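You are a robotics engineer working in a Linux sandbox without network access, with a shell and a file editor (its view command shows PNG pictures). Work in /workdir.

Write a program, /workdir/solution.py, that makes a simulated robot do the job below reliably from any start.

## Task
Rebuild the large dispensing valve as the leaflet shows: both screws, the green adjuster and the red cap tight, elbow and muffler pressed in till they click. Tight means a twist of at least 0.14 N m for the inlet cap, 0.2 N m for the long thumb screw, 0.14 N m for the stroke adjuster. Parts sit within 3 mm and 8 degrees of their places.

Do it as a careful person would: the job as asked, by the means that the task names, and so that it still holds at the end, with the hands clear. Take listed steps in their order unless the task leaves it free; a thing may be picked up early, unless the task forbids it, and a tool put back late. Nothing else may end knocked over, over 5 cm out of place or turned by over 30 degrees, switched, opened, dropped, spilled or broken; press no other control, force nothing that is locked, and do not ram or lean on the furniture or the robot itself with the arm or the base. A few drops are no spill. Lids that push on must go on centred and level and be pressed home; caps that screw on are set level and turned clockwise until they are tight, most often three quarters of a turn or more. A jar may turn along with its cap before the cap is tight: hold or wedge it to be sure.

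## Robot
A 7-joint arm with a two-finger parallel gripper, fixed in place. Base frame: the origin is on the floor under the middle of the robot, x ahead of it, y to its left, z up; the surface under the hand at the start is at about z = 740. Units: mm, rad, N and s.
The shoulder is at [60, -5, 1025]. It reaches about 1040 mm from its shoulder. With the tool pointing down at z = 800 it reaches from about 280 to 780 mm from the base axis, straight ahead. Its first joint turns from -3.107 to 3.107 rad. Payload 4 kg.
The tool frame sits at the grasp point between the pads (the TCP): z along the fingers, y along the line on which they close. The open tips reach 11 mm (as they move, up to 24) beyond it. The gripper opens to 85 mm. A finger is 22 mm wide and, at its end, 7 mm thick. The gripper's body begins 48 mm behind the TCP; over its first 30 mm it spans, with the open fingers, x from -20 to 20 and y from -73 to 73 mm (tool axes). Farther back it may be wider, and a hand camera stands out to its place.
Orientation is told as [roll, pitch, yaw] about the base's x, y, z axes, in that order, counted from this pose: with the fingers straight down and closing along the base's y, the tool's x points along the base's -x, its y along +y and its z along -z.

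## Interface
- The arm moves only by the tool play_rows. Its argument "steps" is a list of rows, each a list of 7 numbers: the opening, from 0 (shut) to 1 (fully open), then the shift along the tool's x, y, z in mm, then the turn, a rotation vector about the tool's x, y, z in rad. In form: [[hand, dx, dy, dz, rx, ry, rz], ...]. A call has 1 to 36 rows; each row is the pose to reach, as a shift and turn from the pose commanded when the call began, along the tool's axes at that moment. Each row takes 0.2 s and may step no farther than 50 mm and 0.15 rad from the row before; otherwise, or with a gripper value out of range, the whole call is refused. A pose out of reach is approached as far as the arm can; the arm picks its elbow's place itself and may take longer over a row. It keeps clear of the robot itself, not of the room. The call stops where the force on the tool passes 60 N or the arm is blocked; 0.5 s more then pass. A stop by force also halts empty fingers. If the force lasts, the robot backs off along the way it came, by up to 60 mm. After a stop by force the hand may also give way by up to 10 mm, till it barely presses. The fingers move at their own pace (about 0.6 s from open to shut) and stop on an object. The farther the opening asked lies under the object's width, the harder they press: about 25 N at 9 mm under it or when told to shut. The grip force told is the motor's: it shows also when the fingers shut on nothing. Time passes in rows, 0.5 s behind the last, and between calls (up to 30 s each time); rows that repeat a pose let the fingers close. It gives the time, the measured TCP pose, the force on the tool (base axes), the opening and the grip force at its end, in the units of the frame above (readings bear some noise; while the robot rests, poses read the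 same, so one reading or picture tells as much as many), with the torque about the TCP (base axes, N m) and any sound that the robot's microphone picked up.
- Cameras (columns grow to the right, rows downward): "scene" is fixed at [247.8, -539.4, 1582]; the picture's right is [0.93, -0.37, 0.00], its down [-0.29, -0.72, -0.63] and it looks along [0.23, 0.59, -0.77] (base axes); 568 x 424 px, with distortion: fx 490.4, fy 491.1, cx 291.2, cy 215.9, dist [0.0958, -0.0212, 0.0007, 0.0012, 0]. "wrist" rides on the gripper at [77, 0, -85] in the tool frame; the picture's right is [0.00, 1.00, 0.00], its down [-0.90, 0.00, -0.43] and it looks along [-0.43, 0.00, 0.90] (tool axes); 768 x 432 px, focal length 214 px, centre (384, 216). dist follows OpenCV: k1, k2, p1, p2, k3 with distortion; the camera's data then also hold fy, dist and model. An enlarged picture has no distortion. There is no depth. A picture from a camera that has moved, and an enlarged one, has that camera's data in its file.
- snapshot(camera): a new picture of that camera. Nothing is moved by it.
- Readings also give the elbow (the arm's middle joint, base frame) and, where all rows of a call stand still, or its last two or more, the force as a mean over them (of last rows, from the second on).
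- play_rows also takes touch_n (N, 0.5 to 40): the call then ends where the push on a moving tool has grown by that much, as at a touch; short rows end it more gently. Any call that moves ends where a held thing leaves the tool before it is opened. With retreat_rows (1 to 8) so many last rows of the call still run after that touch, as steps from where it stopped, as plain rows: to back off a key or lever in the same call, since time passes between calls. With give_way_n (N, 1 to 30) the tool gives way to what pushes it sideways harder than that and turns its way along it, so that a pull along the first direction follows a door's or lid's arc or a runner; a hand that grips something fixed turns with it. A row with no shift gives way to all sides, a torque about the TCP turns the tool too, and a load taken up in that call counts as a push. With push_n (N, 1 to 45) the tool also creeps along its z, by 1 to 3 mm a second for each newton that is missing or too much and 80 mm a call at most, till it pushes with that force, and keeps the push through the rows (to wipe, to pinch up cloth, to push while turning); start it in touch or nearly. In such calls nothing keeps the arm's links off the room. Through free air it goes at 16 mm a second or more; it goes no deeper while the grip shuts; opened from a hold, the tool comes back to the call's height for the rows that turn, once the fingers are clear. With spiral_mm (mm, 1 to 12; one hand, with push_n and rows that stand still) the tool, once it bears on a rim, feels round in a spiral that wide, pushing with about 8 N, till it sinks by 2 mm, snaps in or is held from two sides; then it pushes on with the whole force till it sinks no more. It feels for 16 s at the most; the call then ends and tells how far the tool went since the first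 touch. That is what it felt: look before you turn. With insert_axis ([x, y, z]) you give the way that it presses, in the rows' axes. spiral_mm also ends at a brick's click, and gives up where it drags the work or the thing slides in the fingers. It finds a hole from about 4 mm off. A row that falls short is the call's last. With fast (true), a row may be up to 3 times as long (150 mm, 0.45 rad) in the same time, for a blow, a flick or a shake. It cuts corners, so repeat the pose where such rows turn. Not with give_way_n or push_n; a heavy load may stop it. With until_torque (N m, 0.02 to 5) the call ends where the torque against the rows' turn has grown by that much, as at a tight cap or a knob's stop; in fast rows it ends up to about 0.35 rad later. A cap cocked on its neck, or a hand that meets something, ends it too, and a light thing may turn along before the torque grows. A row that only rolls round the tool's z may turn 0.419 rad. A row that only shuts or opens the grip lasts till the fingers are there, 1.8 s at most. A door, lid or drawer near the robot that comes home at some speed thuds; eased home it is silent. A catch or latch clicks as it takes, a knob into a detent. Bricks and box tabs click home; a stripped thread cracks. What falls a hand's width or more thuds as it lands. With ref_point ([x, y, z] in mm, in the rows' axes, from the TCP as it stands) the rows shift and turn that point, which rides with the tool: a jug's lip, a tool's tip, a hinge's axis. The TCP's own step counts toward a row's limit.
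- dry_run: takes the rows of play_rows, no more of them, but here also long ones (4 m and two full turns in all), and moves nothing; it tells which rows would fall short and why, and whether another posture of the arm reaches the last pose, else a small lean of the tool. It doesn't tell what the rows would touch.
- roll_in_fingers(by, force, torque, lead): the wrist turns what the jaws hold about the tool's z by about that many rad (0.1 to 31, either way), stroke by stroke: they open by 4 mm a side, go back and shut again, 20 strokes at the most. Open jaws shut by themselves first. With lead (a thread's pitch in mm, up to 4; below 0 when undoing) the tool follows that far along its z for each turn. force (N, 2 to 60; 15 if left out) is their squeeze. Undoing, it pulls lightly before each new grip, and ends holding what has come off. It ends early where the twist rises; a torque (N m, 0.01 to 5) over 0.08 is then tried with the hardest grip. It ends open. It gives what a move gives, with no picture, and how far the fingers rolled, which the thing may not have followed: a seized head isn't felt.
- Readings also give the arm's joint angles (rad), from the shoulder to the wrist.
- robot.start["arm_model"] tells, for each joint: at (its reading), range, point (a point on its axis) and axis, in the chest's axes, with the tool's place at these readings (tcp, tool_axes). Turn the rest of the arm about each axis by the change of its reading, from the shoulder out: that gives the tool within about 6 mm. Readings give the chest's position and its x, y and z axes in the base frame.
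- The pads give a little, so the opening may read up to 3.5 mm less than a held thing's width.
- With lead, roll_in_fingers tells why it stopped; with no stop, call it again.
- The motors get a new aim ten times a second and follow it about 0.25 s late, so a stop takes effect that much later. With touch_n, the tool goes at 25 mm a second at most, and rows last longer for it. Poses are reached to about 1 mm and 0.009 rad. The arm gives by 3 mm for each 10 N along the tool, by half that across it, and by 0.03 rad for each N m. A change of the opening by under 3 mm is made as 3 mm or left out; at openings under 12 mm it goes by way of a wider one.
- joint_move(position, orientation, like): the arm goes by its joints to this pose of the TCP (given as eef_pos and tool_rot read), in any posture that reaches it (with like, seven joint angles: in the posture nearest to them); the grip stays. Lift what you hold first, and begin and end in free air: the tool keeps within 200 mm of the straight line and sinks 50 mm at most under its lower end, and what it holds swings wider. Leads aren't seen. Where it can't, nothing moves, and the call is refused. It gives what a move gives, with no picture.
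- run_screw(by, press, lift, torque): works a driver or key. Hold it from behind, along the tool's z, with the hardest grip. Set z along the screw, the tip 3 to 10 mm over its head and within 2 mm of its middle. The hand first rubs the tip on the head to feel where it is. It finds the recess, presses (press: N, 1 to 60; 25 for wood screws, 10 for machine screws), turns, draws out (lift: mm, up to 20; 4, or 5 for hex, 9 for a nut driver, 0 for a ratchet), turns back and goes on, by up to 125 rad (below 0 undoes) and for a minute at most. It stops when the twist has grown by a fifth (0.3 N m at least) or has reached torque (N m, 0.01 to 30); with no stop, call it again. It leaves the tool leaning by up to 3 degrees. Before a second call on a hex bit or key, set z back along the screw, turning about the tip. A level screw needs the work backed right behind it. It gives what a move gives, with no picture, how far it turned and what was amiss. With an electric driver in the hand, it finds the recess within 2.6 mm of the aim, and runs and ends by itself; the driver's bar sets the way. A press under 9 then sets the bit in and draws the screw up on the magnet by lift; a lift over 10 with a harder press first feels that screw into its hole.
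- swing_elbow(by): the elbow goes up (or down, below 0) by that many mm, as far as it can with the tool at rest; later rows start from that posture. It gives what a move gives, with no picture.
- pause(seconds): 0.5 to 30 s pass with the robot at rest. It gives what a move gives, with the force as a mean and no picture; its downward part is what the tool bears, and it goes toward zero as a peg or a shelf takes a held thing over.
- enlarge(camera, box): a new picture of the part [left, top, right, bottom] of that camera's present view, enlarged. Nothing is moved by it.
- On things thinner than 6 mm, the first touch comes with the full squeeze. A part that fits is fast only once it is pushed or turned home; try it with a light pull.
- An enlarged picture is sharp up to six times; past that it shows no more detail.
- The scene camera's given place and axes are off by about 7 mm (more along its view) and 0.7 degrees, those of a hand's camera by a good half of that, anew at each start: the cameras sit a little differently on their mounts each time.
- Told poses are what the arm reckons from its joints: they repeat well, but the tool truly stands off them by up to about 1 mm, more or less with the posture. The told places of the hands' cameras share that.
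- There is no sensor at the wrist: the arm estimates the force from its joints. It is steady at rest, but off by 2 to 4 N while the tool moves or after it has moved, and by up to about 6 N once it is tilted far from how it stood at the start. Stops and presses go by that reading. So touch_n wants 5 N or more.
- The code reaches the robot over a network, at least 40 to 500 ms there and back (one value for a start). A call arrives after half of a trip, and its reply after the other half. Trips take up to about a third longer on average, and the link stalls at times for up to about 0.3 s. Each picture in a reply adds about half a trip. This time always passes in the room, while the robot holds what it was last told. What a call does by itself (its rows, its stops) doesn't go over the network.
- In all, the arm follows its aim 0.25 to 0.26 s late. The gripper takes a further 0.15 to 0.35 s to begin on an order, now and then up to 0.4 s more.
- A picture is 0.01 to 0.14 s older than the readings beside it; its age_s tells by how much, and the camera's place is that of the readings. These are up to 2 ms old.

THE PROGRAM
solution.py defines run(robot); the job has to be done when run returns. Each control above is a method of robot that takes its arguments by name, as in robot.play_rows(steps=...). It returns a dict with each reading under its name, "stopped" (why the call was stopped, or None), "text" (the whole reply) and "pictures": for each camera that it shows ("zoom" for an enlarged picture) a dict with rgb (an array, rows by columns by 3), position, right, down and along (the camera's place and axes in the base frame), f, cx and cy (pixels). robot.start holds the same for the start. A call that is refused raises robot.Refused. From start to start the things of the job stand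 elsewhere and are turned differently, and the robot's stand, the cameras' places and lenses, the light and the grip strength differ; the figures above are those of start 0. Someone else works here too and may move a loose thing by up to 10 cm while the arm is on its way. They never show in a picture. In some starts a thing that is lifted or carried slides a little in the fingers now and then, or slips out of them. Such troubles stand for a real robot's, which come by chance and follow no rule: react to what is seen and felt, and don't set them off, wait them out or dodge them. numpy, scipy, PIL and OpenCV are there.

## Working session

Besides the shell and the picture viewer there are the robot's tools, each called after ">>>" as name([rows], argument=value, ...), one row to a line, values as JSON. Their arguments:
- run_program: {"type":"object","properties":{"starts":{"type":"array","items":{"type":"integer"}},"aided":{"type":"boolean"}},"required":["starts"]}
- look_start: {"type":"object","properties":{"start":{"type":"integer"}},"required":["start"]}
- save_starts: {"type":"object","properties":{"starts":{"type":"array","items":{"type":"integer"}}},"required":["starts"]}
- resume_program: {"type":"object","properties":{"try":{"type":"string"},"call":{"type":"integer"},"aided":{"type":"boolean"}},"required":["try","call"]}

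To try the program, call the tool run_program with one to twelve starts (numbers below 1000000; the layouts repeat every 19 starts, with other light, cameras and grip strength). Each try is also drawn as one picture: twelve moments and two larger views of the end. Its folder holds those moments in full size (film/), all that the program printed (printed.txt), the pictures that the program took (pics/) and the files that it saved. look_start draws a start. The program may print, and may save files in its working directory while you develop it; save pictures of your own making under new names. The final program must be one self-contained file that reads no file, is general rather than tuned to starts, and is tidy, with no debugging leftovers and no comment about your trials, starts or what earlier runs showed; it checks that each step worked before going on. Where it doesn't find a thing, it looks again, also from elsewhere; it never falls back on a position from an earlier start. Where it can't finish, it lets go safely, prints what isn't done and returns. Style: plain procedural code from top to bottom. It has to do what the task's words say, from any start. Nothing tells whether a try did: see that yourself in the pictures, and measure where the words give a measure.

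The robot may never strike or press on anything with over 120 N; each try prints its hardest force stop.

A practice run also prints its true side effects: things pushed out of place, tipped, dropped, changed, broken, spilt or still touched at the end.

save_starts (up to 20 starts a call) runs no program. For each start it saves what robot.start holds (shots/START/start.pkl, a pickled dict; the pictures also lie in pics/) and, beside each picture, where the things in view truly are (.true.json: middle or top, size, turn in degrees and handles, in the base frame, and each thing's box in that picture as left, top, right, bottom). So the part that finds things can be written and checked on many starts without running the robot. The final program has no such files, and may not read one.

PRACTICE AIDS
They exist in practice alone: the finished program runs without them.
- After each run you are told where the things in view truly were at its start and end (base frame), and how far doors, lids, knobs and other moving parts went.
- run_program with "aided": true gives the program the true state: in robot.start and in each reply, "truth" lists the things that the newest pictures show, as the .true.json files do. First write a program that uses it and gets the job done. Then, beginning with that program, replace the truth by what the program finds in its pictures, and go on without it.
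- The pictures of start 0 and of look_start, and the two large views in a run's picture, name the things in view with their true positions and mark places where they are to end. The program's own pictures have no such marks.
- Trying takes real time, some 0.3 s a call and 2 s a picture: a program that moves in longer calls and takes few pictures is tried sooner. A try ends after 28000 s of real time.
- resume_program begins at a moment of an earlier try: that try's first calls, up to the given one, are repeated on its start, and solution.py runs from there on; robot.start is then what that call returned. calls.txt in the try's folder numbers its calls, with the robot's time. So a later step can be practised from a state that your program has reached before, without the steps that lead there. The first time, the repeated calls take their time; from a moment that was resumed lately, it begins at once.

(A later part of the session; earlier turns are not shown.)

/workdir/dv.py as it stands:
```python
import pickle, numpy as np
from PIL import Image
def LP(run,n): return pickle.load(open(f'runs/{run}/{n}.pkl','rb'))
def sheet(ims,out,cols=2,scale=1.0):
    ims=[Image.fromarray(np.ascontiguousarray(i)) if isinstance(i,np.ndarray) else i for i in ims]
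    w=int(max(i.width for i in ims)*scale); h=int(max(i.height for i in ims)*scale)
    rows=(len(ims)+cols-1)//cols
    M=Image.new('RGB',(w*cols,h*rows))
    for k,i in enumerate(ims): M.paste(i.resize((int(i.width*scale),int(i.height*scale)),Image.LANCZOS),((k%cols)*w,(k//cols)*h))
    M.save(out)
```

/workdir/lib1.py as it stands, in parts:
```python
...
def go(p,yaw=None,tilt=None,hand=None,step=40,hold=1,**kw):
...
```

>>> run_program(starts=[2,4,5,9,14,15,16,13])

```text
start 2: the program ran to its end; ended at 32 s after 20 calls; force stops 0; side effects: none; picture: runs/008_start2/film.png
truly, at the start (base frame, mm): carbide seat middle [688.0, 340.0, 749.0], turned -142.0 degrees; lantern ring middle [424.0, 248.0, 747.0], turned 7.0 degrees; stem packing middle [497.0, 283.0, 746.0], turned -69.0 degrees; isolator plate middle [357.0, 81.0, 746.0], turned 174.0 degrees; air cylinder middle [517.0, -289.0, 767.0], turned 162.0 degrees; buffer ring middle [612.0, 21.0, 746.0], turned -176.0 degrees; closing spring middle [447.0, 59.0, 753.0], turned 74.0 degrees; spring cup middle [397.0, 201.0, 745.0], turned 2.0 degrees; cylinder cover middle [432.0, -179.0, 755.0], turned 150.0 degrees; inlet strainer middle [415.0, 298.0, 754.0], turned -141.0 degrees; needle piston middle [623.0, 92.0, 754.0], turned 128.0 degrees; inlet cap middle [615.0, -77.0, 755.0], turned -146.0 degrees; long thumb screw middle [618.0, -188.0, 803.0], turned -90.0 degrees; long thumb screw middle [618.0, -312.0, 803.0], turned -90.0 degrees; stroke adjuster middle [493.0, 153.0, 751.0], turned -162.0 degrees; air elbow middle [399.0, 141.0, 746.0], turned -27.0 degrees
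truly, at the end (base frame, mm): carbide seat middle [688.0, 340.0, 749.0], turned -142.0 degrees; lantern ring middle [424.0, 248.0, 747.0], turned 7.0 degrees; stem packing middle [497.0, 283.0, 746.0], turned -69.0 degrees; isolator plate middle [357.0, 81.0, 746.0], turned 174.0 degrees; air cylinder middle [517.0, -289.0, 767.0], turned 162.0 degrees; buffer ring middle [612.0, 21.0, 746.0], turned -176.0 degrees; closing spring middle [447.0, 59.0, 753.0], turned 74.0 degrees; spring cup middle [397.0, 201.0, 745.0], turned 2.0 degrees; cylinder cover middle [432.0, -179.0, 755.0], turned 150.0 degrees; inlet strainer middle [415.0, 298.0, 754.0], turned -141.0 degrees; needle piston middle [623.0, 92.0, 754.0], turned 128.0 degrees; inlet cap middle [615.0, -77.0, 755.0], turned -146.0 degrees; long thumb screw middle [618.0, -188.0, 803.0], turned -90.0 degrees; long thumb screw middle [618.0, -312.0, 803.0], turned -90.0 degrees; stroke adjuster middle [493.0, 153.0, 751.0], turned -162.0 degrees; air elbow middle [399.0, 141.0, 746.0], turned -27.0 degrees

start 4: the program ran to its end; ended at 31 s after 20 calls; force stops 0; side effects: none; picture: runs/008_start4/film.png
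truly, at the start (base frame, mm): carbide seat middle [466.0, 156.0, 749.0], turned 54.0 degrees; lantern ring middle [566.0, 286.0, 747.0], turned 129.0 degrees; stem packing middle [835.0, 378.0, 746.0], turned -114.0 degrees; isolator plate middle [451.0, -90.0, 746.0], turned -32.0 degrees; air cylinder middle [592.0, -207.0, 767.0], turned 170.0 degrees; buffer ring middle [681.0, 73.0, 746.0], turned 148.0 degrees; closing spring middle [540.0, 415.0, 753.0], turned -140.0 degrees; spring cup middle [633.0, 419.0, 745.0], turned 94.0 degrees; cylinder cover middle [566.0, -45.0, 755.0], turned -91.0 degrees; inlet strainer middle [612.0, 336.0, 754.0], turned 19.0 degrees; needle piston middle [475.0, 62.0, 754.0], turned 71.0 degrees; inlet cap middle [666.0, 16.0, 755.0], turned -117.0 degrees; long thumb screw middle [718.0, -38.0, 803.0], turned -90.0 degrees; long thumb screw middle [718.0, -162.0, 803.0], turned -90.0 degrees; stroke adjuster middle [489.0, 313.0, 751.0], turned 131.0 degrees; air elbow middle [719.0, 223.0, 746.0], turned 31.0 degrees
truly, at the end (base frame, mm): carbide seat middle [466.0, 156.0, 749.0], turned 54.0 degrees; lantern ring middle [566.0, 286.0, 747.0], turned 129.0 degrees; stem packing middle [835.0, 378.0, 746.0], turned -114.0 degrees; isolator plate middle [451.0, -90.0, 746.0], turned -32.0 degrees; air cylinder middle [592.0, -207.0, 767.0], turned 170.0 degrees; buffer ring middle [681.0, 73.0, 746.0], turned 148.0 degrees; closing spring middle [540.0, 415.0, 753.0], turned -140.0 degrees; spring cup middle [633.0, 419.0, 745.0], turned 94.0 degrees; cylinder cover middle [566.0, -45.0, 755.0], turned -91.0 degrees; inlet strainer middle [612.0, 336.0, 754.0], turned 19.0 degrees; needle piston middle [475.0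, 62.0, 754.0], turned 71.0 degrees; inlet cap middle [666.0, 16.0, 755.0], turned -117.0 degrees; long thumb screw middle [718.0, -38.0, 803.0], turned -90.0 degrees; long thumb screw middle [718.0, -162.0, 803.0], turned -90.0 degrees; stroke adjuster middle [489.0, 313.0, 751.0], turned 131.0 degrees; air elbow middle [719.0, 223.0, 746.0], turned 31.0 degrees

start 5: the program ran to its end; ended at 37 s after 20 calls; force stops 0; side effects: none; picture: runs/008_start5/film.png
truly, at the start (base frame, mm): carbide seat middle [395.0, 256.0, 749.0], turned -99.0 degrees; lantern ring middle [511.0, -165.0, 747.0], turned 155.0 degrees; stem packing middle [348.0, 205.0, 746.0], turned -90.0 degrees; isolator plate middle [716.0, -344.0, 746.0], turned 12.0 degrees; air cylinder middle [355.0, -209.0, 767.0], turned 32.0 degrees; buffer ring middle [583.0, 125.0, 746.0], turned -142.0 degrees; closing spring middle [461.0, 320.0, 753.0], turned 47.0 degrees; spring cup middle [310.0, 249.0, 745.0], turned -24.0 degrees; cylinder cover middle [393.0, -31.0, 755.0], turned -17.0 degrees; inlet strainer middle [600.0, 80.0, 754.0], turned 19.0 degrees; needle piston middle [537.0, -326.0, 754.0], turned 162.0 degrees; inlet cap middle [683.0, -20.0, 755.0], turned 178.0 degrees; long thumb screw middle [618.0, -188.0, 803.0], turned -90.0 degrees; long thumb screw middle [618.0, -312.0, 803.0], turned -90.0 degrees; stroke adjuster middle [627.0, 18.0, 751.0], turned 90.0 degrees; air elbow middle [416.0, 58.0, 746.0], turned -20.0 degrees
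truly, at the end (base frame, mm): carbide seat middle [395.0, 256.0, 749.0], turned -99.0 degrees; lantern ring middle [511.0, -165.0, 747.0], turned 155.0 degrees; stem packing middle [348.0, 205.0, 746.0], turned -90.0 degrees; isolator plate middle [716.0, -344.0, 746.0], turned 12.0 degrees; air cylinder middle [355.0, -209.0, 767.0], turned 32.0 degrees; buffer ring middle [583.0, 125.0, 746.0], turned -142.0 degrees; closing spring middle [461.0, 320.0, 753.0], turned 47.0 degrees; spring cup middle [310.0, 249.0, 745.0], turned -24.0 degrees; cylinder cover middle [393.0, -31.0, 755.0], turned -17.0 degrees; inlet strainer middle [600.0, 80.0, 754.0], turned 19.0 degrees; needle piston middle [537.0, -326.0, 754.0], turned 162.0 degrees; inlet cap middle [683.0, -20.0, 755.0], turned 178.0 degrees; long thumb screw middle [618.0, -188.0, 803.0], turned -90.0 degrees; stroke adjuster middle [627.0, 18.0, 751.0], turned 90.0 degrees; air elbow middle [416.0, 58.0, 746.0], turned -20.0 degrees; exhaust muffler middle [439.0, 77.0, 749.0], turned 19.0 degrees

start 9: the program ran to its end; ended at 34 s after 20 calls; force stops 0; side effects: none; picture: runs/008_start9/film.png
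truly, at the start (base frame, mm): carbide seat middle [738.0, -35.0, 749.0], turned 67.0 degrees; lantern ring middle [470.0, -23.0, 747.0], turned 88.0 degrees; stem packing middle [543.0, 150.0, 746.0], turned -172.0 degrees; isolator plate middle [440.0, -376.0, 746.0], turned 143.0 degrees; air cylinder middle [575.0, -407.0, 767.0], turned -63.0 degrees; buffer ring middle [708.0, 34.0, 746.0], turned 53.0 degrees; closing spring middle [759.0, 29.0, 753.0], turned -174.0 degrees; spring cup middle [443.0, 246.0, 745.0], turned -60.0 degrees; cylinder cover middle [592.0, -172.0, 755.0], turned 154.0 degrees; inlet strainer middle [606.0, 190.0, 754.0], turned -6.0 degrees; needle piston middle [469.0, -225.0, 754.0], turned -5.0 degrees; inlet cap middle [596.0, 136.0, 755.0], turned -130.0 degrees; long thumb screw middle [718.0, -238.0, 803.0], turned -90.0 degrees; long thumb screw middle [718.0, -362.0, 803.0], turned -90.0 degrees; stroke adjuster middle [472.0, 309.0, 751.0], turned -170.0 degrees; air elbow middle [773.0, 110.0, 746.0], turned -100.0 degrees
truly, at the end (base frame, mm): carbide seat middle [738.0, -35.0, 749.0], turned 67.0 degrees; lantern ring middle [470.0, -23.0, 747.0], turned 88.0 degrees; stem packing middle [543.0, 150.0, 746.0], turned -172.0 degrees; isolator plate middle [440.0, -376.0, 746.0], turned 143.0 degrees; air cylinder middle [575.0, -407.0, 767.0], turned -63.0 degrees; buffer ring middle [708.0, 34.0, 746.0], turned 53.0 degrees; closing spring middle [759.0, 29.0, 753.0], turned -174.0 degrees; spring cup middle [443.0, 246.0, 745.0], turned -60.0 degrees; cylinder cover middle [592.0, -172.0, 755.0], turned 154.0 degrees; inlet strainer middle [606.0, 190.0, 754.0], turned -6.0 degrees; needle piston middle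 [469.0, -225.0, 754.0], turned -5.0 degrees; inlet cap middle [596.0, 136.0, 755.0], turned -130.0 degrees; long thumb screw middle [718.0, -238.0, 803.0], turned -90.0 degrees; long thumb screw middle [718.0, -362.0, 803.0], turned -90.0 degrees; stroke adjuster middle [472.0, 309.0, 751.0], turned -170.0 degrees; air elbow middle [773.0, 110.0, 746.0], turned -100.0 degrees

start 14: the program ran to its end; ended at 31 s after 20 calls; force stops 0; side effects: none; picture: runs/008_start14/film.png
truly, at the start (base frame, mm): carbide seat middle [378.0, 7.0, 749.0], turned 99.0 degrees; lantern ring middle [611.0, 230.0, 747.0], turned 160.0 degrees; stem packing middle [719.0, 130.0, 746.0], turned 138.0 degrees; isolator plate middle [557.0, -294.0, 746.0], turned -92.0 degrees; air cylinder middle [463.0, -321.0, 767.0], turned -139.0 degrees; buffer ring middle [716.0, 47.0, 746.0], turned -130.0 degrees; closing spring middle [415.0, 299.0, 753.0], turned -36.0 degrees; spring cup middle [532.0, 130.0, 745.0], turned -177.0 degrees; cylinder cover middle [446.0, -102.0, 755.0], turned 143.0 degrees; inlet strainer middle [578.0, -118.0, 754.0], turned 58.0 degrees; needle piston middle [636.0, -23.0, 754.0], turned 65.0 degrees; inlet cap middle [592.0, 159.0, 755.0], turned 10.0 degrees; long thumb screw middle [668.0, -188.0, 803.0], turned -90.0 degrees; long thumb screw middle [668.0, -312.0, 803.0], turned -90.0 degrees; stroke adjuster middle [707.0, 204.0, 751.0], turned 40.0 degrees; air elbow middle [484.0, 13.0, 746.0], turned -151.0 degrees
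truly, at the end (base frame, mm): carbide seat middle [378.0, 7.0, 749.0], turned 99.0 degrees; lantern ring middle [611.0, 230.0, 747.0], turned 160.0 degrees; stem packing middle [719.0, 130.0, 746.0], turned 138.0 degrees; isolator plate middle [557.0, -294.0, 746.0], turned -92.0 degrees; air cylinder middle [463.0, -321.0, 767.0], turned -139.0 degrees; buffer ring middle [716.0, 47.0, 746.0], turned -130.0 degrees; closing spring middle [415.0, 299.0, 753.0], turned -36.0 degrees; spring cup middle [532.0, 130.0, 745.0], turned -177.0 degrees; cylinder cover middle [446.0, -102.0, 755.0], turned 143.0 degrees; inlet strainer middle [578.0, -118.0, 754.0], turned 58.0 degrees; needle piston middle [636.0, -23.0, 754.0], turned 65.0 degrees; inlet cap middle [592.0, 159.0, 755.0], turned 10.0 degrees; long thumb screw middle [668.0, -188.0, 803.0], turned -90.0 degrees; long thumb screw middle [668.0, -312.0, 803.0], turned -90.0 degrees; stroke adjuster middle [707.0, 204.0, 751.0], turned 40.0 degrees; air elbow middle [484.0, 13.0, 746.0], turned -151.0 degrees

start 15: the program ran to its end; ended at 34 s after 20 calls; force stops 0; side effects: none; picture: runs/008_start15/film.png
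truly, at the start (base frame, mm): carbide seat middle [663.0, 398.0, 749.0], turned -104.0 degrees; lantern ring middle [626.0, 258.0, 747.0], turned 109.0 degrees; stem packing middle [834.0, 400.0, 746.0], turned 177.0 degrees; isolator plate middle [874.0, -148.0, 746.0], turned 100.0 degrees; air cylinder middle [444.0, 113.0, 767.0], turned 48.0 degrees; buffer ring middle [725.0, 163.0, 746.0], turned -44.0 degrees; closing spring middle [497.0, 359.0, 753.0], turned 102.0 degrees; spring cup middle [455.0, 396.0, 745.0], turned 83.0 degrees; cylinder cover middle [587.0, -134.0, 755.0], turned -76.0 degrees; inlet strainer middle [667.0, 242.0, 754.0], turned -69.0 degrees; needle piston middle [711.0, 115.0, 755.0], turned 42.0 degrees; inlet cap middle [529.0, 234.0, 755.0], turned -171.0 degrees; long thumb screw middle [718.0, -88.0, 803.0], turned -90.0 degrees; long thumb screw middle [718.0, -212.0, 803.0], turned -90.0 degrees; stroke adjuster middle [407.0, 257.0, 751.0], turned -121.0 degrees; air elbow middle [561.0, 13.0, 749.0], turned 145.0 degrees
truly, at the end (base frame, mm): carbide seat middle [663.0, 398.0, 749.0], turned -104.0 degrees; lantern ring middle [626.0, 258.0, 747.0], turned 109.0 degrees; stem packing middle [834.0, 400.0, 746.0], turned 177.0 degrees; isolator plate middle [874.0, -148.0, 746.0], turned 100.0 degrees; air cylinder middle [444.0, 113.0, 767.0], turned 48.0 degrees; buffer ring middle [725.0, 163.0, 746.0], turned -44.0 degrees; closing spring middle [497.0, 359.0, 753.0], turned 102.0 degrees; spring cup middle [455.0, 396.0, 745.0], turned 83.0 degrees; cylinder cover middle [587.0, -134.0, 755.0], turned -76.0 degrees; inlet strainer middle [667.0, 242.0, 754.0], turned -69.0 degrees; needle piston middle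 [711.0, 115.0, 755.0], turned 42.0 degrees; inlet cap middle [529.0, 234.0, 755.0], turned -171.0 degrees; long thumb screw middle [718.0, -88.0, 803.0], turned -90.0 degrees; long thumb screw middle [718.0, -212.0, 803.0], turned -90.0 degrees; stroke adjuster middle [407.0, 257.0, 751.0], turned -121.0 degrees; air elbow middle [561.0, 13.0, 749.0], turned 145.0 degrees

start 16: the program ran to its end; ended at 35 s after 20 calls; force stops 0; side effects: none; picture: runs/008_start16/film.png
truly, at the start (base frame, mm): carbide seat middle [470.0, 84.0, 749.0], turned -30.0 degrees; lantern ring middle [726.0, 150.0, 747.0], turned 84.0 degrees; stem packing middle [534.0, 209.0, 746.0], turned 58.0 degrees; isolator plate middle [533.0, -277.0, 746.0], turned -81.0 degrees; air cylinder middle [631.0, -246.0, 767.0], turned -106.0 degrees; buffer ring middle [576.0, 285.0, 746.0], turned -119.0 degrees; closing spring middle [640.0, 225.0, 753.0], turned -24.0 degrees; spring cup middle [446.0, 363.0, 745.0], turned 172.0 degrees; cylinder cover middle [492.0, -45.0, 755.0], turned -76.0 degrees; inlet strainer middle [525.0, 347.0, 754.0], turned -146.0 degrees; needle piston middle [626.0, -123.0, 754.0], turned 64.0 degrees; inlet cap middle [704.0, 17.0, 755.0], turned 41.0 degrees; long thumb screw middle [718.0, -138.0, 803.0], turned -90.0 degrees; long thumb screw middle [718.0, -262.0, 803.0], turned -90.0 degrees; stroke adjuster middle [770.0, 217.0, 751.0], turned 136.0 degrees; air elbow middle [739.0, 411.0, 746.0], turned -30.0 degrees
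truly, at the end (base frame, mm): carbide seat middle [470.0, 84.0, 749.0], turned -30.0 degrees; lantern ring middle [726.0, 150.0, 747.0], turned 84.0 degrees; stem packing middle [534.0, 209.0, 746.0], turned 58.0 degrees; isolator plate middle [533.0, -277.0, 746.0], turned -81.0 degrees; air cylinder middle [631.0, -246.0, 767.0], turned -106.0 degrees; buffer ring middle [576.0, 285.0, 746.0], turned -119.0 degrees; closing spring middle [640.0, 225.0, 753.0], turned -24.0 degrees; spring cup middle [446.0, 363.0, 745.0], turned 172.0 degrees; cylinder cover middle [492.0, -45.0, 755.0], turned -76.0 degrees; inlet strainer middle [525.0, 347.0, 754.0], turned -146.0 degrees; needle piston middle [626.0, -123.0, 754.0], turned 64.0 degrees; inlet cap middle [704.0, 17.0, 755.0], turned 41.0 degrees; long thumb screw middle [718.0, -138.0, 803.0], turned -90.0 degrees; long thumb screw middle [718.0, -262.0, 803.0], turned -90.0 degrees; stroke adjuster middle [770.0, 217.0, 751.0], turned 136.0 degrees; air elbow middle [739.0, 411.0, 746.0], turned -30.0 degrees

start 13: the program ran to its end; ended at 38 s after 20 calls; force stops 0; side effects: none; picture: runs/008_start13/film.png
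truly, at the start (base frame, mm): carbide seat middle [669.0, 324.0, 749.0], turned -86.0 degrees; lantern ring middle [517.0, 267.0, 747.0], turned -56.0 degrees; stem packing middle [497.0, 96.0, 746.0], turned 3.0 degrees; isolator plate middle [464.0, -93.0, 746.0], turned 104.0 degrees; air cylinder middle [723.0, 69.0, 767.0], turned 2.0 degrees; buffer ring middle [622.0, 331.0, 746.0], turned -174.0 degrees; closing spring middle [455.0, 153.0, 753.0], turned 164.0 degrees; spring cup middle [649.0, 229.0, 745.0], turned -179.0 degrees; cylinder cover middle [584.0, -78.0, 755.0], turned -128.0 degrees; inlet strainer middle [472.0, 314.0, 754.0], turned -40.0 degrees; needle piston middle [437.0, -183.0, 754.0], turned 170.0 degrees; inlet cap middle [596.0, 283.0, 755.0], turned -83.0 degrees; long thumb screw middle [718.0, -88.0, 803.0], turned -90.0 degrees; long thumb screw middle [718.0, -212.0, 803.0], turned -90.0 degrees; stroke adjuster middle [699.0, 160.0, 751.0], turned -21.0 degrees; air elbow middle [776.0, 345.0, 746.0], turned 168.0 degrees
truly, at the end (base frame, mm): carbide seat middle [669.0, 324.0, 749.0], turned -86.0 degrees; lantern ring middle [517.0, 267.0, 747.0], turned -56.0 degrees; stem packing middle [497.0, 96.0, 746.0], turned 3.0 degrees; isolator plate middle [464.0, -93.0, 746.0], turned 104.0 degrees; air cylinder middle [723.0, 69.0, 767.0], turned 2.0 degrees; buffer ring middle [622.0, 331.0, 746.0], turned -174.0 degrees; closing spring middle [455.0, 153.0, 753.0], turned 164.0 degrees; spring cup middle [649.0, 229.0, 745.0], turned -179.0 degrees; cylinder cover middle [584.0, -78.0, 755.0], turned -128.0 degrees; inlet strainer middle [472.0, 314.0, 754.0], turned -40.0 degrees; needle piston middle [437.0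, -183.0, 754.0], turned 170.0 degrees; inlet cap middle [596.0, 283.0, 755.0], turned -83.0 degrees; long thumb screw middle [718.0, -88.0, 803.0], turned -90.0 degrees; long thumb screw middle [718.0, -212.0, 803.0], turned -90.0 degrees; stroke adjuster middle [699.0, 160.0, 751.0], turned -21.0 degrees; air elbow middle [776.0, 345.0, 746.0], turned 168.0 degrees
```

```bash
cd /workdir
cat >> dv.py <<'EOF'
import cv2, json
SURV={s:f'007_start{s}' for s in (0,1,3,18)}|{s:f'008_start{s}' for s in (2,4,5,9,13,14,15,16)}
def truth(s):
    d={}
    for c in ('scene','wrist'):
        for t in json.load(open(f'shots/{s%19}/pics/000_{c}.true.json'))['things']: d[(t['name'],tuple(t['centre']))]=t
    return list(d.values())
EOF
python3 - <<'EOF'
from dv import *
def mosaic(run,z=745,res=1.0):
    X,Y=np.meshgrid(np.arange(920,220,-1/res),np.arange(580,-540,-1/res),indexing='ij')
    P=np.stack([X,Y,X*0+z],-1); out=np.zeros(X.shape+(3,),np.uint8); best=np.full(X.shape,1e9)
    for k in range(9):
        p=LP(run,'s%d'%k)['pic']; d=(P-p['position'])@np.array([p['right'],p['down'],p['along']]).T
        u=d[...,0]/d[...,2]*p['f']+p['cx']-.5; v=d[...,1]/d[...,2]*p['f']+p['cy']-.5
        im=cv2.remap(p['rgb'],u.astype('f'),v.astype('f'),cv2.INTER_LINEAR)
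        c=np.maximum(abs(u-384)/384,abs(v-216)/216); m=(c<1)&(c<best); out[m]=im[m]; best[m]=c[m]
    return out
sheet([mosaic(SURV[s]) for s in (1,5,15,18)],'v/a.png',2,0.85)
EOF
```

```text
(no output)
```

View /workdir/v/a.png

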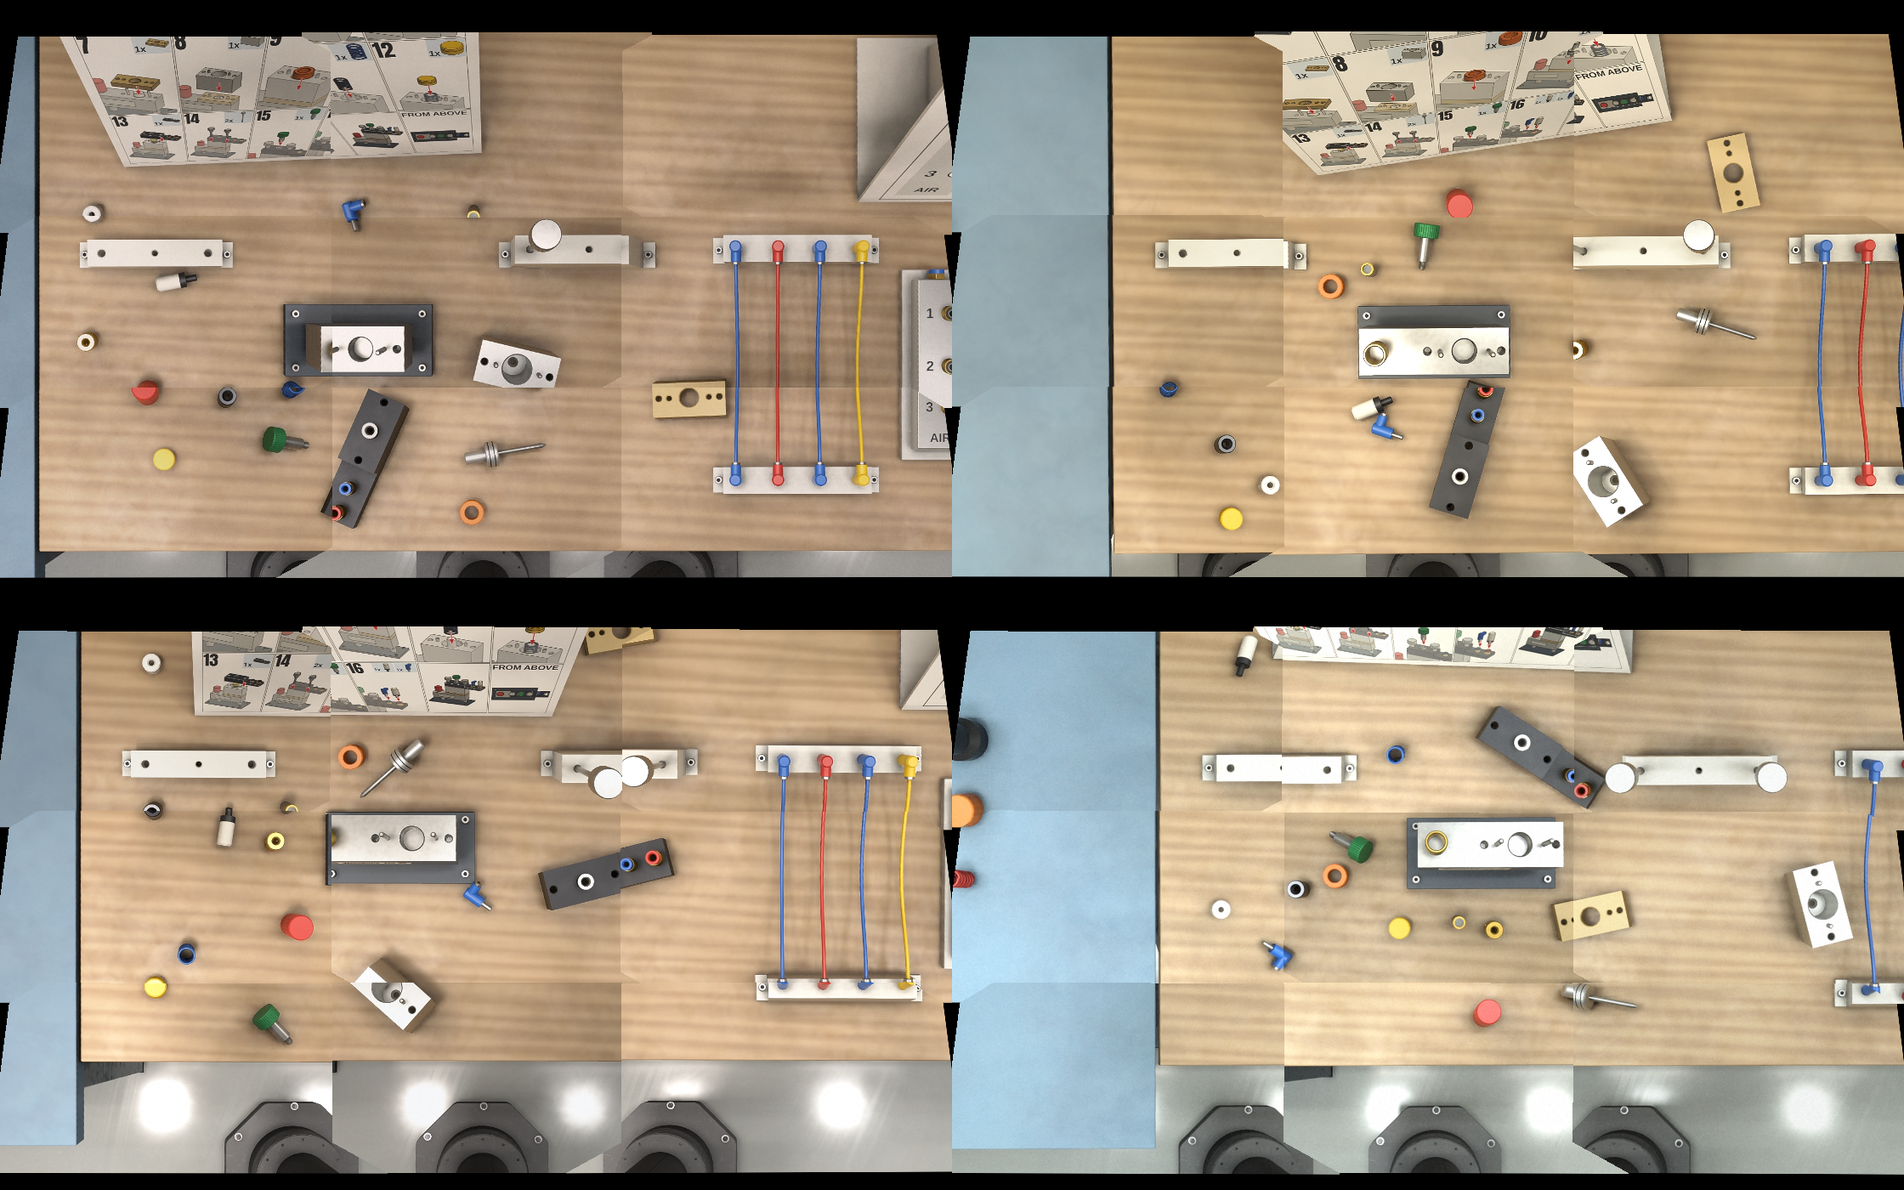

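```bash
cd /workdir
mkdir -p src; cat > src/a_head.py <<'EOF'
"""Rebuilds the large dispensing valve as its leaflet shows.

Lengths are in mm and angles in rad, in the robot's base frame. A pose is a 4 x 4 matrix.
"""
import math
from types import SimpleNamespace

import cv2
import numpy as np
from scipy import ndimage
from scipy.spatial.transform import Rotation

PI = math.pi
UP = np.array([0.0, 0.0, 1.0])


# ---------------------------------------------------------------- poses

def spin(vector):
    return Rotation.from_rotvec(vector).as_matrix()


def pose_of(place=(0, 0, 0), axes=np.eye(3)):
    pose = np.eye(4)
    pose[:3, :3], pose[:3, 3] = axes, place
    return pose


def apply(pose, points):
    return np.asarray(points, float) @ pose[:3, :3].T + pose[:3, 3]


def unapply(pose, points):
    return (np.asarray(points, float) - pose[:3, 3]) @ pose[:3, :3]


def unit(vectors):
    return vectors / (np.linalg.norm(vectors, axis=-1, keepdims=True) + 1e-9)


def wrap(angle):
    return (angle + PI) % (2 * PI) - PI


def heading(vector):
    return math.atan2(vector[1], vector[0])

EOF
cat > src/b_shape.py <<'EOF'

# ---------------------------------------------------------------- shapes

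def turned(colour, *profile, at=(0, 0, 0), axes=np.eye(3)):
    """A solid of revolution; its profile lists (radius, height) from the bottom up."""
    radii, heights = np.array(profile, float).T
    return SimpleNamespace(colour=colour, radii=radii, heights=heights, pose=pose_of(at, axes),
                           half=np.array([radii.max(), radii.max(), np.ptp(heights) / 2]),
                           middle=np.array([0, 0, (heights[0] + heights[-1]) / 2]))


def block(colour, xs, ys, zs):
    limits = np.array([xs, ys, zs], float)
    return SimpleNamespace(colour=colour, radii=None, pose=pose_of(limits.mean(axis=1)),
                           half=np.ptp(limits, axis=1) / 2, middle=np.zeros(3))


def hole(x, y, z, radius, chamfer=0.0, depth=None, colour=None, facing=1):
    """The mouth of a hole in a face that looks up (or down); colour is what shows inside it."""
    depth = chamfer if depth is None else depth
    rims = [(radius + chamfer, z)] + ([(radius, z - facing * depth)] if chamfer else [])
    return SimpleNamespace(at=np.array([x, y, z], float), rims=rims, colour=colour, facing=facing)


def circle(radius, z, spacing):
    angles = np.linspace(0, 2 * PI, max(10, round(2 * PI * radius / spacing)), endpoint=False)
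    cos, sin = np.cos(angles), np.sin(angles)
    return np.c_[radius * cos, radius * sin, 0 * cos + z], np.c_[-sin, cos, 0 * cos]


def line(start, end, spacing):
    count = max(1, round(np.linalg.norm(end - start) / spacing))
    points = start + (np.arange(count)[:, None] + 0.5) / count * (end - start)
    return points, np.tile(unit(end - start), (count, 1))


def gap_to(solid, points):
    """Distance of points (in the shape's frame) from a solid; below 0 inside it."""
    local = unapply(solid.pose, points)
    if solid.radii is None:
        over = np.abs(local) - solid.half
    else:
        radius = np.interp(local[..., 2], solid.heights + 1e-6 * np.arange(len(solid.heights)), solid.radii)
        over = np.stack([np.hypot(local[..., 0], local[..., 1]) - radius,
                         np.abs(local[..., 2] - solid.middle[2]) - solid.half[2]], -1)
    return np.linalg.norm(np.maximum(over, 0), axis=-1) + np.minimum(over.max(axis=-1), 0)


def skin_of(solid, spacing):
    """Points spread over a solid's surface."""
    if solid.radii is None:
        faces = []
        for axis in range(3):
            ticks = [line(-solid.half[[k]], solid.half[[k]], spacing)[0][:, 0] for k in range(3)]
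            ticks[axis] = [-solid.half[axis], solid.half[axis]]
            faces.append(np.stack(np.meshgrid(*ticks), -1).reshape(-1, 3))
    else:
        corners = np.c_[np.r_[0, solid.radii, 0], np.r_[solid.heights[0], solid.heights, solid.heights[-1]]]
        faces = [circle(radius, z, spacing)[0] for a, b in zip(corners, corners[1:])
                 if np.linalg.norm(b - a) > 1.5 for radius, z in line(a, b, spacing)[0]]
    return apply(solid.pose, np.vstack(faces))


def shape(solids, holes=(), spacing=1.5):
    """A thing's model: its solids, the points along its edges, and coloured points on its skin."""
    edges, lifts, skin, colours = [], [], [], []
    for solid in solids:
        if solid.radii is None:
            corners = np.stack(np.meshgrid(*[[-h, h] for h in solid.half]), -1).reshape(-1, 3)
            own = [line(a, b, spacing) for a in corners for b in corners if (b > a).sum() == 1 == (a != b).sum()]
        else:
            own = [circle(radius, z, spacing) for radius, z in zip(solid.radii, solid.heights)]
        edges += [(apply(solid.pose, points), along @ solid.pose[:3, :3].T) for points, along in own]
        lifts += [0 * points for points, _ in own]
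        skin.append(skin_of(solid, 1.6 * spacing))
        colours += [solid.colour] * len(skin[-1])
    skin, colours = np.vstack(skin), np.array(colours, object)
    for mouth in holes:
        for radius, z in mouth.rims:
            points, along = circle(radius, z, min(spacing, 1.5))
            edges.append((points + mouth.at * [1, 1, 0], along))
            lifts.append(0 * points + UP * (mouth.at[2] - z))
        within = np.linalg.norm((skin - mouth.at) * [1, 1, 10], axis=1) < mouth.rims[0][0] + 0.3
        colours[within] = mouth.colour
    points, along = (np.vstack(column) for column in zip(*edges))
    painted = np.array([colour is not None for colour in colours])
    return SimpleNamespace(solids=solids, holes=holes, spacing=spacing, points=points, along=along,
                           probes=points + np.vstack(lifts), skin=skin[painted], colours=colours[painted],
                           hull=np.vstack([skin, points]))


def in_sight(model, points, eye):
    """Which points (in the model's frame) the model itself doesn't hide from the eye."""
    steps = np.array([0.7, 1.5, 2.5, 4, 6, 9, 13, 18, 24, 32, 42, 55, 70])[:, None, None]
    rays = points + steps * unit(eye - points)
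    return np.min([gap_to(solid, rays).min(axis=0) for solid in model.solids], axis=0) > -0.08


def outline(model, eye):
    """The points and directions of all edges and contours that show from the eye (model's frame)."""
    found, probes = [(model.points, model.along)], [model.probes]
    for solid in model.solids:
        if solid.radii is None:
            continue
        local = unapply(solid.pose, eye)
        for r0, r1, z0, z1 in zip(solid.radii, solid.radii[1:], solid.heights, solid.heights[1:]):
            cos = (r0 + (r1 - r0) * (local[2] - z0) / max(z1 - z0, 1e-6)) / max(np.hypot(*local[:2]), 1e-6)
            if z1 - z0 < 2.5 or abs(cos) > 0.95:
                continue
            for angle in heading(local) + np.array([-1, 1]) * math.acos(cos):
                out = np.array([math.cos(angle), math.sin(angle), 0])
                ends = apply(solid.pose, [r0 * out + z0 * UP, r1 * out + z1 * UP])
                found.append(line(*ends, 0.7 * model.spacing))
                probes.append(found[-1][0])
    points, along = (np.vstack(column) for column in zip(*found))
    shown = in_sight(model, np.vstack(probes), eye)
    return points[shown], along[shown]

EOF
cat > src/d_fit.py <<'EOF'

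# ---------------------------------------------------------------- fitting shapes to pictures

def view_of(picture):
    axes = np.array([picture["right"], picture["down"], picture["along"]], float).T
    told = pose_of(picture["position"], Rotation.from_matrix(axes).as_matrix())
    return SimpleNamespace(rgb=picture["rgb"], told=told, pose=told @ state.mount, f=picture["f"],
                           centre=np.array([picture["cx"], picture["cy"]]) - 0.5, fields={}, maps=None)


def project(view, points):
    local = unapply(view.pose, points)
    return local[..., :2] / np.maximum(local[..., 2:], 1.0) * view.f + view.centre


def on_plane(view, pixels, z):
    """Where the rays through pixels meet the level plane at height z."""
    flat = (np.asarray(pixels, float) - view.centre) / view.f
    rays = np.concatenate([flat, np.ones(flat.shape[:-1] + (1,))], -1) @ view.pose[:3, :3].T
    return view.pose[:3, 3] + rays * (z - view.pose[2, 3]) / np.minimum(rays[..., 2:], -1e-3)


def in_frame(view, pixels, margin=3):
    return ((pixels > margin) & (pixels < np.array(view.rgb.shape[1::-1]) - 1 - margin)).all(axis=-1)


def pixels_per_mm(view, point):
    return view.f / unapply(view.pose, point)[2]


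def sample(image, pixels):
    flat = pixels.reshape(-1, pixels.shape[-2], 2).astype(np.float32)
    values = cv2.remap(image, flat[..., 0], flat[..., 1], cv2.INTER_LINEAR, borderMode=cv2.BORDER_CONSTANT)
    return values.reshape(pixels.shape[:-1] + image.shape[2:])


def edge_field(view, blur):
    """The picture's edges as (cos, sin) of twice their direction, about 1 long on a clear edge."""
    if blur not in view.fields:
        smooth = cv2.GaussianBlur(np.sqrt(view.rgb.astype(np.float32) + 8), (0, 0), blur)
        dx, dy = (cv2.Sobel(smooth, cv2.CV_32F, *order) / 8 for order in ((1, 0), (0, 1)))
        xx, yy, xy = (dx * dx).sum(axis=2), (dy * dy).sum(axis=2), (dx * dy).sum(axis=2)
        floor = max(4 * float(np.median(xx + yy)), (0.16 / blur) ** 2)
        scale = cv2.dilate(xx + yy, np.ones((2 * round(1.2 * blur) + 1,) * 2, np.uint8)) + floor
        view.fields[blur] = SimpleNamespace(smooth=smooth, floor=floor,
                                            turns=np.dstack([xx - yy, 2 * xy]) / scale[..., None])
    return view.fields[blur]


def seen_edges(view, model, pose, covers=()):
    """A placed model's visible edge points, their pixels and their normals in the picture."""
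    eye = view.pose[:3, 3]
    points, along = outline(model, unapply(pose, eye))
    points, along = apply(pose, points), along @ pose[:3, :3].T
    pixels = project(view, points)
    step = project(view, points + 0.1 * along) - pixels
    keep = np.linalg.norm(step, axis=1) > 0.03 * pixels_per_mm(view, pose[:3, 3])
    for other, other_pose in covers:
        keep &= in_sight(other, unapply(other_pose, points), unapply(other_pose, eye))
    return points[keep], pixels[keep], unit(step[keep])[:, ::-1] * [1, -1]


def edge_scores(view, pixels, normals, shifts, blur):
    """How well the edges match the picture, for each shift (in pixels) of them all."""
    moved = pixels + shifts[:, None]
    turns = np.c_[normals[:, 0] ** 2 - normals[:, 1] ** 2, 2 * normals[:, 0] * normals[:, 1]]
    total = (sample(edge_field(view, blur).turns, moved) * turns).sum(axis=(1, 2))
    return total / np.maximum(in_frame(view, moved).sum(axis=1), 0.6 * len(pixels) + 1)


def edge_offsets(view, pixels, normals, reach):
    """How far along each normal the nearest clear edge lies, and how clear it is (0 to 1)."""
    field = edge_field(view, 1.0)
    steps = np.arange(-reach - 1.5, reach + 1.6, 0.5)
    values = sample(field.smooth, pixels[:, None] + steps[:, None] * normals[:, None])
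    slope = np.linalg.norm(values[:, 2:] - values[:, :-2], axis=2)
    before, here, after = slope[:, :-2], slope[:, 1:-1], slope[:, 2:]
    clear = here ** 2 / (here ** 2 + field.floor) * (here >= before) * (here > after)
    best = (clear * here ** 0.3 * np.exp(-(steps[2:-2] / reach) ** 2)).argmax(axis=1)
    before, here, after, clear = (values[np.arange(len(best)), best] for values in (before, here, after, clear))
    offsets = steps[2:-2][best] + 0.25 * (after - before) / np.maximum(2 * here - before - after, 1e-6)
    return offsets * (clear > 0), clear * in_frame(view, pixels, reach + 2)


def edge_equations(view, model, pose, reach, covers=()):
    """For each edge point: its place, its miss in pixels, that miss per mm of motion, and a weight."""
    points, pixels, normals = seen_edges(view, model, pose, covers)
    keep = in_frame(view, pixels)
    if keep.sum() < 8:
        return np.zeros((0, 3)), np.zeros(0), np.zeros((0, 3)), np.zeros(0)
    points, pixels, normals = points[keep], pixels[keep], normals[keep]
    misses, clear = edge_offsets(view, pixels, normals, reach)
    local = unapply(view.pose, points)
    rates = np.c_[normals, -(normals * local[:, :2]).sum(axis=1) / local[:, 2]] * view.f / local[:, 2:]
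    return points, misses, rates @ view.pose[:3, :3].T, clear / (1 + (2.5 * misses / reach) ** 2) ** 2


def moved_by(pose, motion, frame):
    """The pose after a shift and a turn (six numbers) along and about a frame's axes."""
    return frame @ pose_of(motion[:3], spin(motion[3:])) @ np.linalg.inv(frame) @ pose


def refine(views, model, pose, spread, frame=None, reaches=(5, 4, 3, 2, 2), covers=(), prior=None):
    """Fits a pose to the edges; spread tells how far it may stray from the prior, in the frame's axes.

    Returns the pose and the share of the model's edges that the pictures bear out.
    """
    frame = pose_of(pose[:3, 3]) if frame is None else frame
    prior = pose if prior is None else prior
    stiffness = np.diag(np.array(spread, float) ** -2)
    for reach in reaches:
        stray = np.linalg.inv(frame) @ pose @ np.linalg.inv(prior) @ frame
        matrix = stiffness.copy()
        pull = -stiffness @ np.r_[stray[:3, 3], Rotation.from_matrix(stray[:3, :3]).as_rotvec()]
        matches = [np.zeros(1)]
        for view in views:
            points, misses, rates, weights = edge_equations(view, model, pose, reach, covers)
            rates = rates @ frame[:3, :3]
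            rows = np.c_[rates, np.cross(unapply(frame, points), rates)]
            matrix += 0.3 * (rows.T * weights) @ rows
            pull += 0.3 * (rows.T * weights) @ misses
            matches.append(np.sqrt(weights))
        pose = moved_by(pose, np.linalg.solve(matrix, pull), frame)
    return pose, float(np.concatenate(matches).mean())


def grid_shifts(reach, step):
    ticks = np.arange(-round(reach / step), round(reach / step) + 1) * step
    shifts = np.stack(np.meshgrid(ticks, ticks), -1).reshape(-1, 2)
    return shifts[np.hypot(*shifts.T) <= reach + 0.5 * step]


def search(view, model, poses, reach, covers=(), across=np.eye(3)[:2]):
    """The best of some poses, each tried all over a disc (radius reach, spanned by across)."""
    scale = pixels_per_mm(view, poses[0][:3, 3])
    blur = float(np.clip(round(reach * scale / 25), 1, 3))
    shifts = grid_shifts(reach, max(1.2 * blur / scale, reach / 24)) @ across
    best, best_score = poses[0], -1.0
    for pose in poses:
        points, pixels, normals = seen_edges(view, model, pose, covers)
        if len(points) < 8:
            continue
        middle, some = points.mean(axis=0), slice(None, None, 1 + len(points) // 260)
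        in_picture = project(view, middle + shifts) - project(view, middle)
        scores = edge_scores(view, pixels[some], normals[some], in_picture, blur)
        if scores.max() > best_score:
            best, best_score = pose_of(shifts[scores.argmax()]) @ pose, float(scores.max())
    return best, best_score

EOF
cat > meas.py <<'EOF'
from dv import *
import sys
G={}
exec(open('src/a_head.py').read()+open('src/b_shape.py').read()+open('src/d_fit.py').read(),globals())
state=SimpleNamespace(mount=pose_of([0.04,0.24,-5.1],spin([-0.0015,0.01015,-0.0035])))
def overlay(view,model,pose,im=None,col=(255,0,255),k=1):
    if im is None: im=cv2.resize(view.rgb,None,fx=k,fy=k,interpolation=cv2.INTER_CUBIC)
    _,px,_=seen_edges(view,model,pose)
    for u,v in (px+.5)*k-.5: cv2.circle(im,(int(round(u*16)),int(round(v*16))),12,col,-1,cv2.LINE_AA,4)
    return im
def fit_dims(build,d0,groups,spread,iters=(5,4,3,2,2,2),free=None,prior=0.7):
    """groups: list of [views, pose]; fits dims and poses jointly"""
    d=dict(d0); names=free or list(d)
    for reach in iters:
        m=build(**d); rows=[];ms=[];ws=[]
        n=len(names)+6*len(groups)
        for gi,(views,pose) in enumerate(groups):
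            for v in views:
                pts,mis,rates,w=edge_equations(v,m,pose,reach)
                J=np.zeros((len(pts),n))
                eye=unapply(pose,v.pose[:3,3])
                for j,nm in enumerate(names):
                    e=0.01; m2=build(**(d|{nm:d[nm]+e}))
                    p2=apply(pose,outline(m2,eye)[0])
                    from scipy.spatial import cKDTree
                    dist,ix=cKDTree(p2).query(pts); dp=(p2[ix]-pts)*(dist<0.05)[:,None]
                    J[:,j]=(dp*rates).sum(1)/e
                J[:,len(names)+6*gi:][:,:6]=np.c_[rates,np.cross(pts-pose[:3,3],rates)]
                rows.append(J);ms.append(mis);ws.append(w)
        J=np.vstack(rows);ms=np.concatenate(ms);ws=np.concatenate(ws)
        H=(J.T*ws)@J*0.3+np.diag(np.r_[np.ones(len(names))*prior**-2,np.tile(np.array(spread,float)**-2,len(groups))])
        x=np.linalg.solve(H,0.3*(J.T*ws)@ms)
        for j,nm in enumerate(names): d[nm]+=x[j]
        for gi,g in enumerate(groups): g[1]=moved_by(g[1],x[len(names)+6*gi:][:6],pose_of(g[1][:3,3]))
    sd=np.sqrt(np.diag(np.linalg.inv(H)))
    print(' '.join(f'{nm}={d[nm]:.2f}({sd[j]:.2f})' for j,nm in enumerate(names)),'| match',np.sqrt(ws).mean().round(2))
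    return d
EOF
cat > m_valve.py <<'EOF'
from meas import *
def build(x0=-42,x1=100,w=22,zb=-40,b0=-60,b1=116,bw=42,bz=-66,dow=23,dr=2.5,dh=22.5,sc=35.4,sr=3.3,sch=.6,br=11.1,bch=.7,ix=83,ir=10,ih=18,iri=8,s0=-49,s1=105,sy=31.5,shr=4.5,shz=-61.5):
    return shape([block('dark',(b0,b1),(-bw,bw),(-72,bz)),block('metal',(x0,x1),(-w,w),(zb,0)),turned('brass',(ir,0),(ir,ih),at=(ix,0,0))]
      +[turned('metal',(dr,0),(dr,dh-1),(dr-1,dh),at=(s*dow,0,0)) for s in (-1,1)]
      +[turned('metal',(shr,bz),(shr,shz),at=(x,s*sy,0)) for s in (-1,1) for x in (s0,s1)],
      [hole(0,0,0,br,bch),hole(sc,0,0,sr,sch),hole(-sc,0,0,sr,sch),hole(ix,0,ih,iri)],spacing=2.5)
import inspect
d0={k:float(v.default) for k,v in inspect.signature(build).parameters.items()}
views=[view_of(LP('005_start0','v%02d'%k)['pic']) for k in range(12)]
P0=pose_of([518.2,-19.7,812],spin([0,0,PI/2]))
m=build(); groups=[]
for v in views:
    p,s=search(v,m,[P0],2); p,q=refine([v],m,p,[1,1,1,.003,.003,.01]); groups.append([[v],p])
d=fit_dims(build,d0,groups,[.2,.2,.2,.001,.001,.003],iters=(4,3,3,2,2),free=[k for k in d0 if k!='w'])
for v,p in groups: print(np.round(p[:3,3],2),np.round(1000*Rotation.from_matrix(p[:3,:3]@P0[:3,:3].T).as_rotvec(),1))
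sheet([overlay(groups[k][0][0],build(**d),groups[k][1]) for k in (4,10)],'v/a.png',2,1.2)
EOF
time python3 m_valve.py
```

```text
x0=-42.20(0.06) x1=100.10(0.10) zb=-40.43(0.36) b0=-60.14(0.12) b1=115.50(0.20) bw=42.13(0.04) bz=-65.14(0.22) dow=23.00(0.03) dr=2.40(0.02) dh=21.54(0.13) sc=35.08(0.04) sr=3.31(0.05) sch=0.75(0.06) br=11.05(0.02) bch=1.12(0.03) ix=82.82(0.07) ir=10.21(0.04) ih=17.56(0.16) iri=8.11(0.06) s0=-49.03(0.16) s1=104.45(0.18) sy=31.16(0.08) shr=4.16(0.06) shz=-60.45(0.35) | match 0.75
[518.6  -19.42 813.15] [ 5.  -5.5  7.4]
[518.31 -19.65 813.99] [0.1 0.2 6.2]
[518.36 -19.6  813.76] [0.6 0.  6. ]
[518.8  -19.69 813.78] [-0.3  0.1  5.8]
[518.66 -19.36 813.85] [ 0.2 -1.3  6. ]
[518.14 -19.65 813.08] [-2.   8.7  7.2]
[518.22 -19.2  813.53] [0.1 0.4 6.4]
[518.26 -19.1  813.78] [ 0.9 -0.1  6.5]
[518.39 -19.66 813.42] [ 1.6 -1.7  5.4]
[518.5  -19.02 813.58] [1.5 1.3 5.8]
[518.48 -19.29 813.35] [-1.  -1.8  5.7]
[518.08 -19.17 813.67] [-1.4  2.6  5.5]
real	0m35.984s
user	0m36.331s
sys	0m0.172s
```

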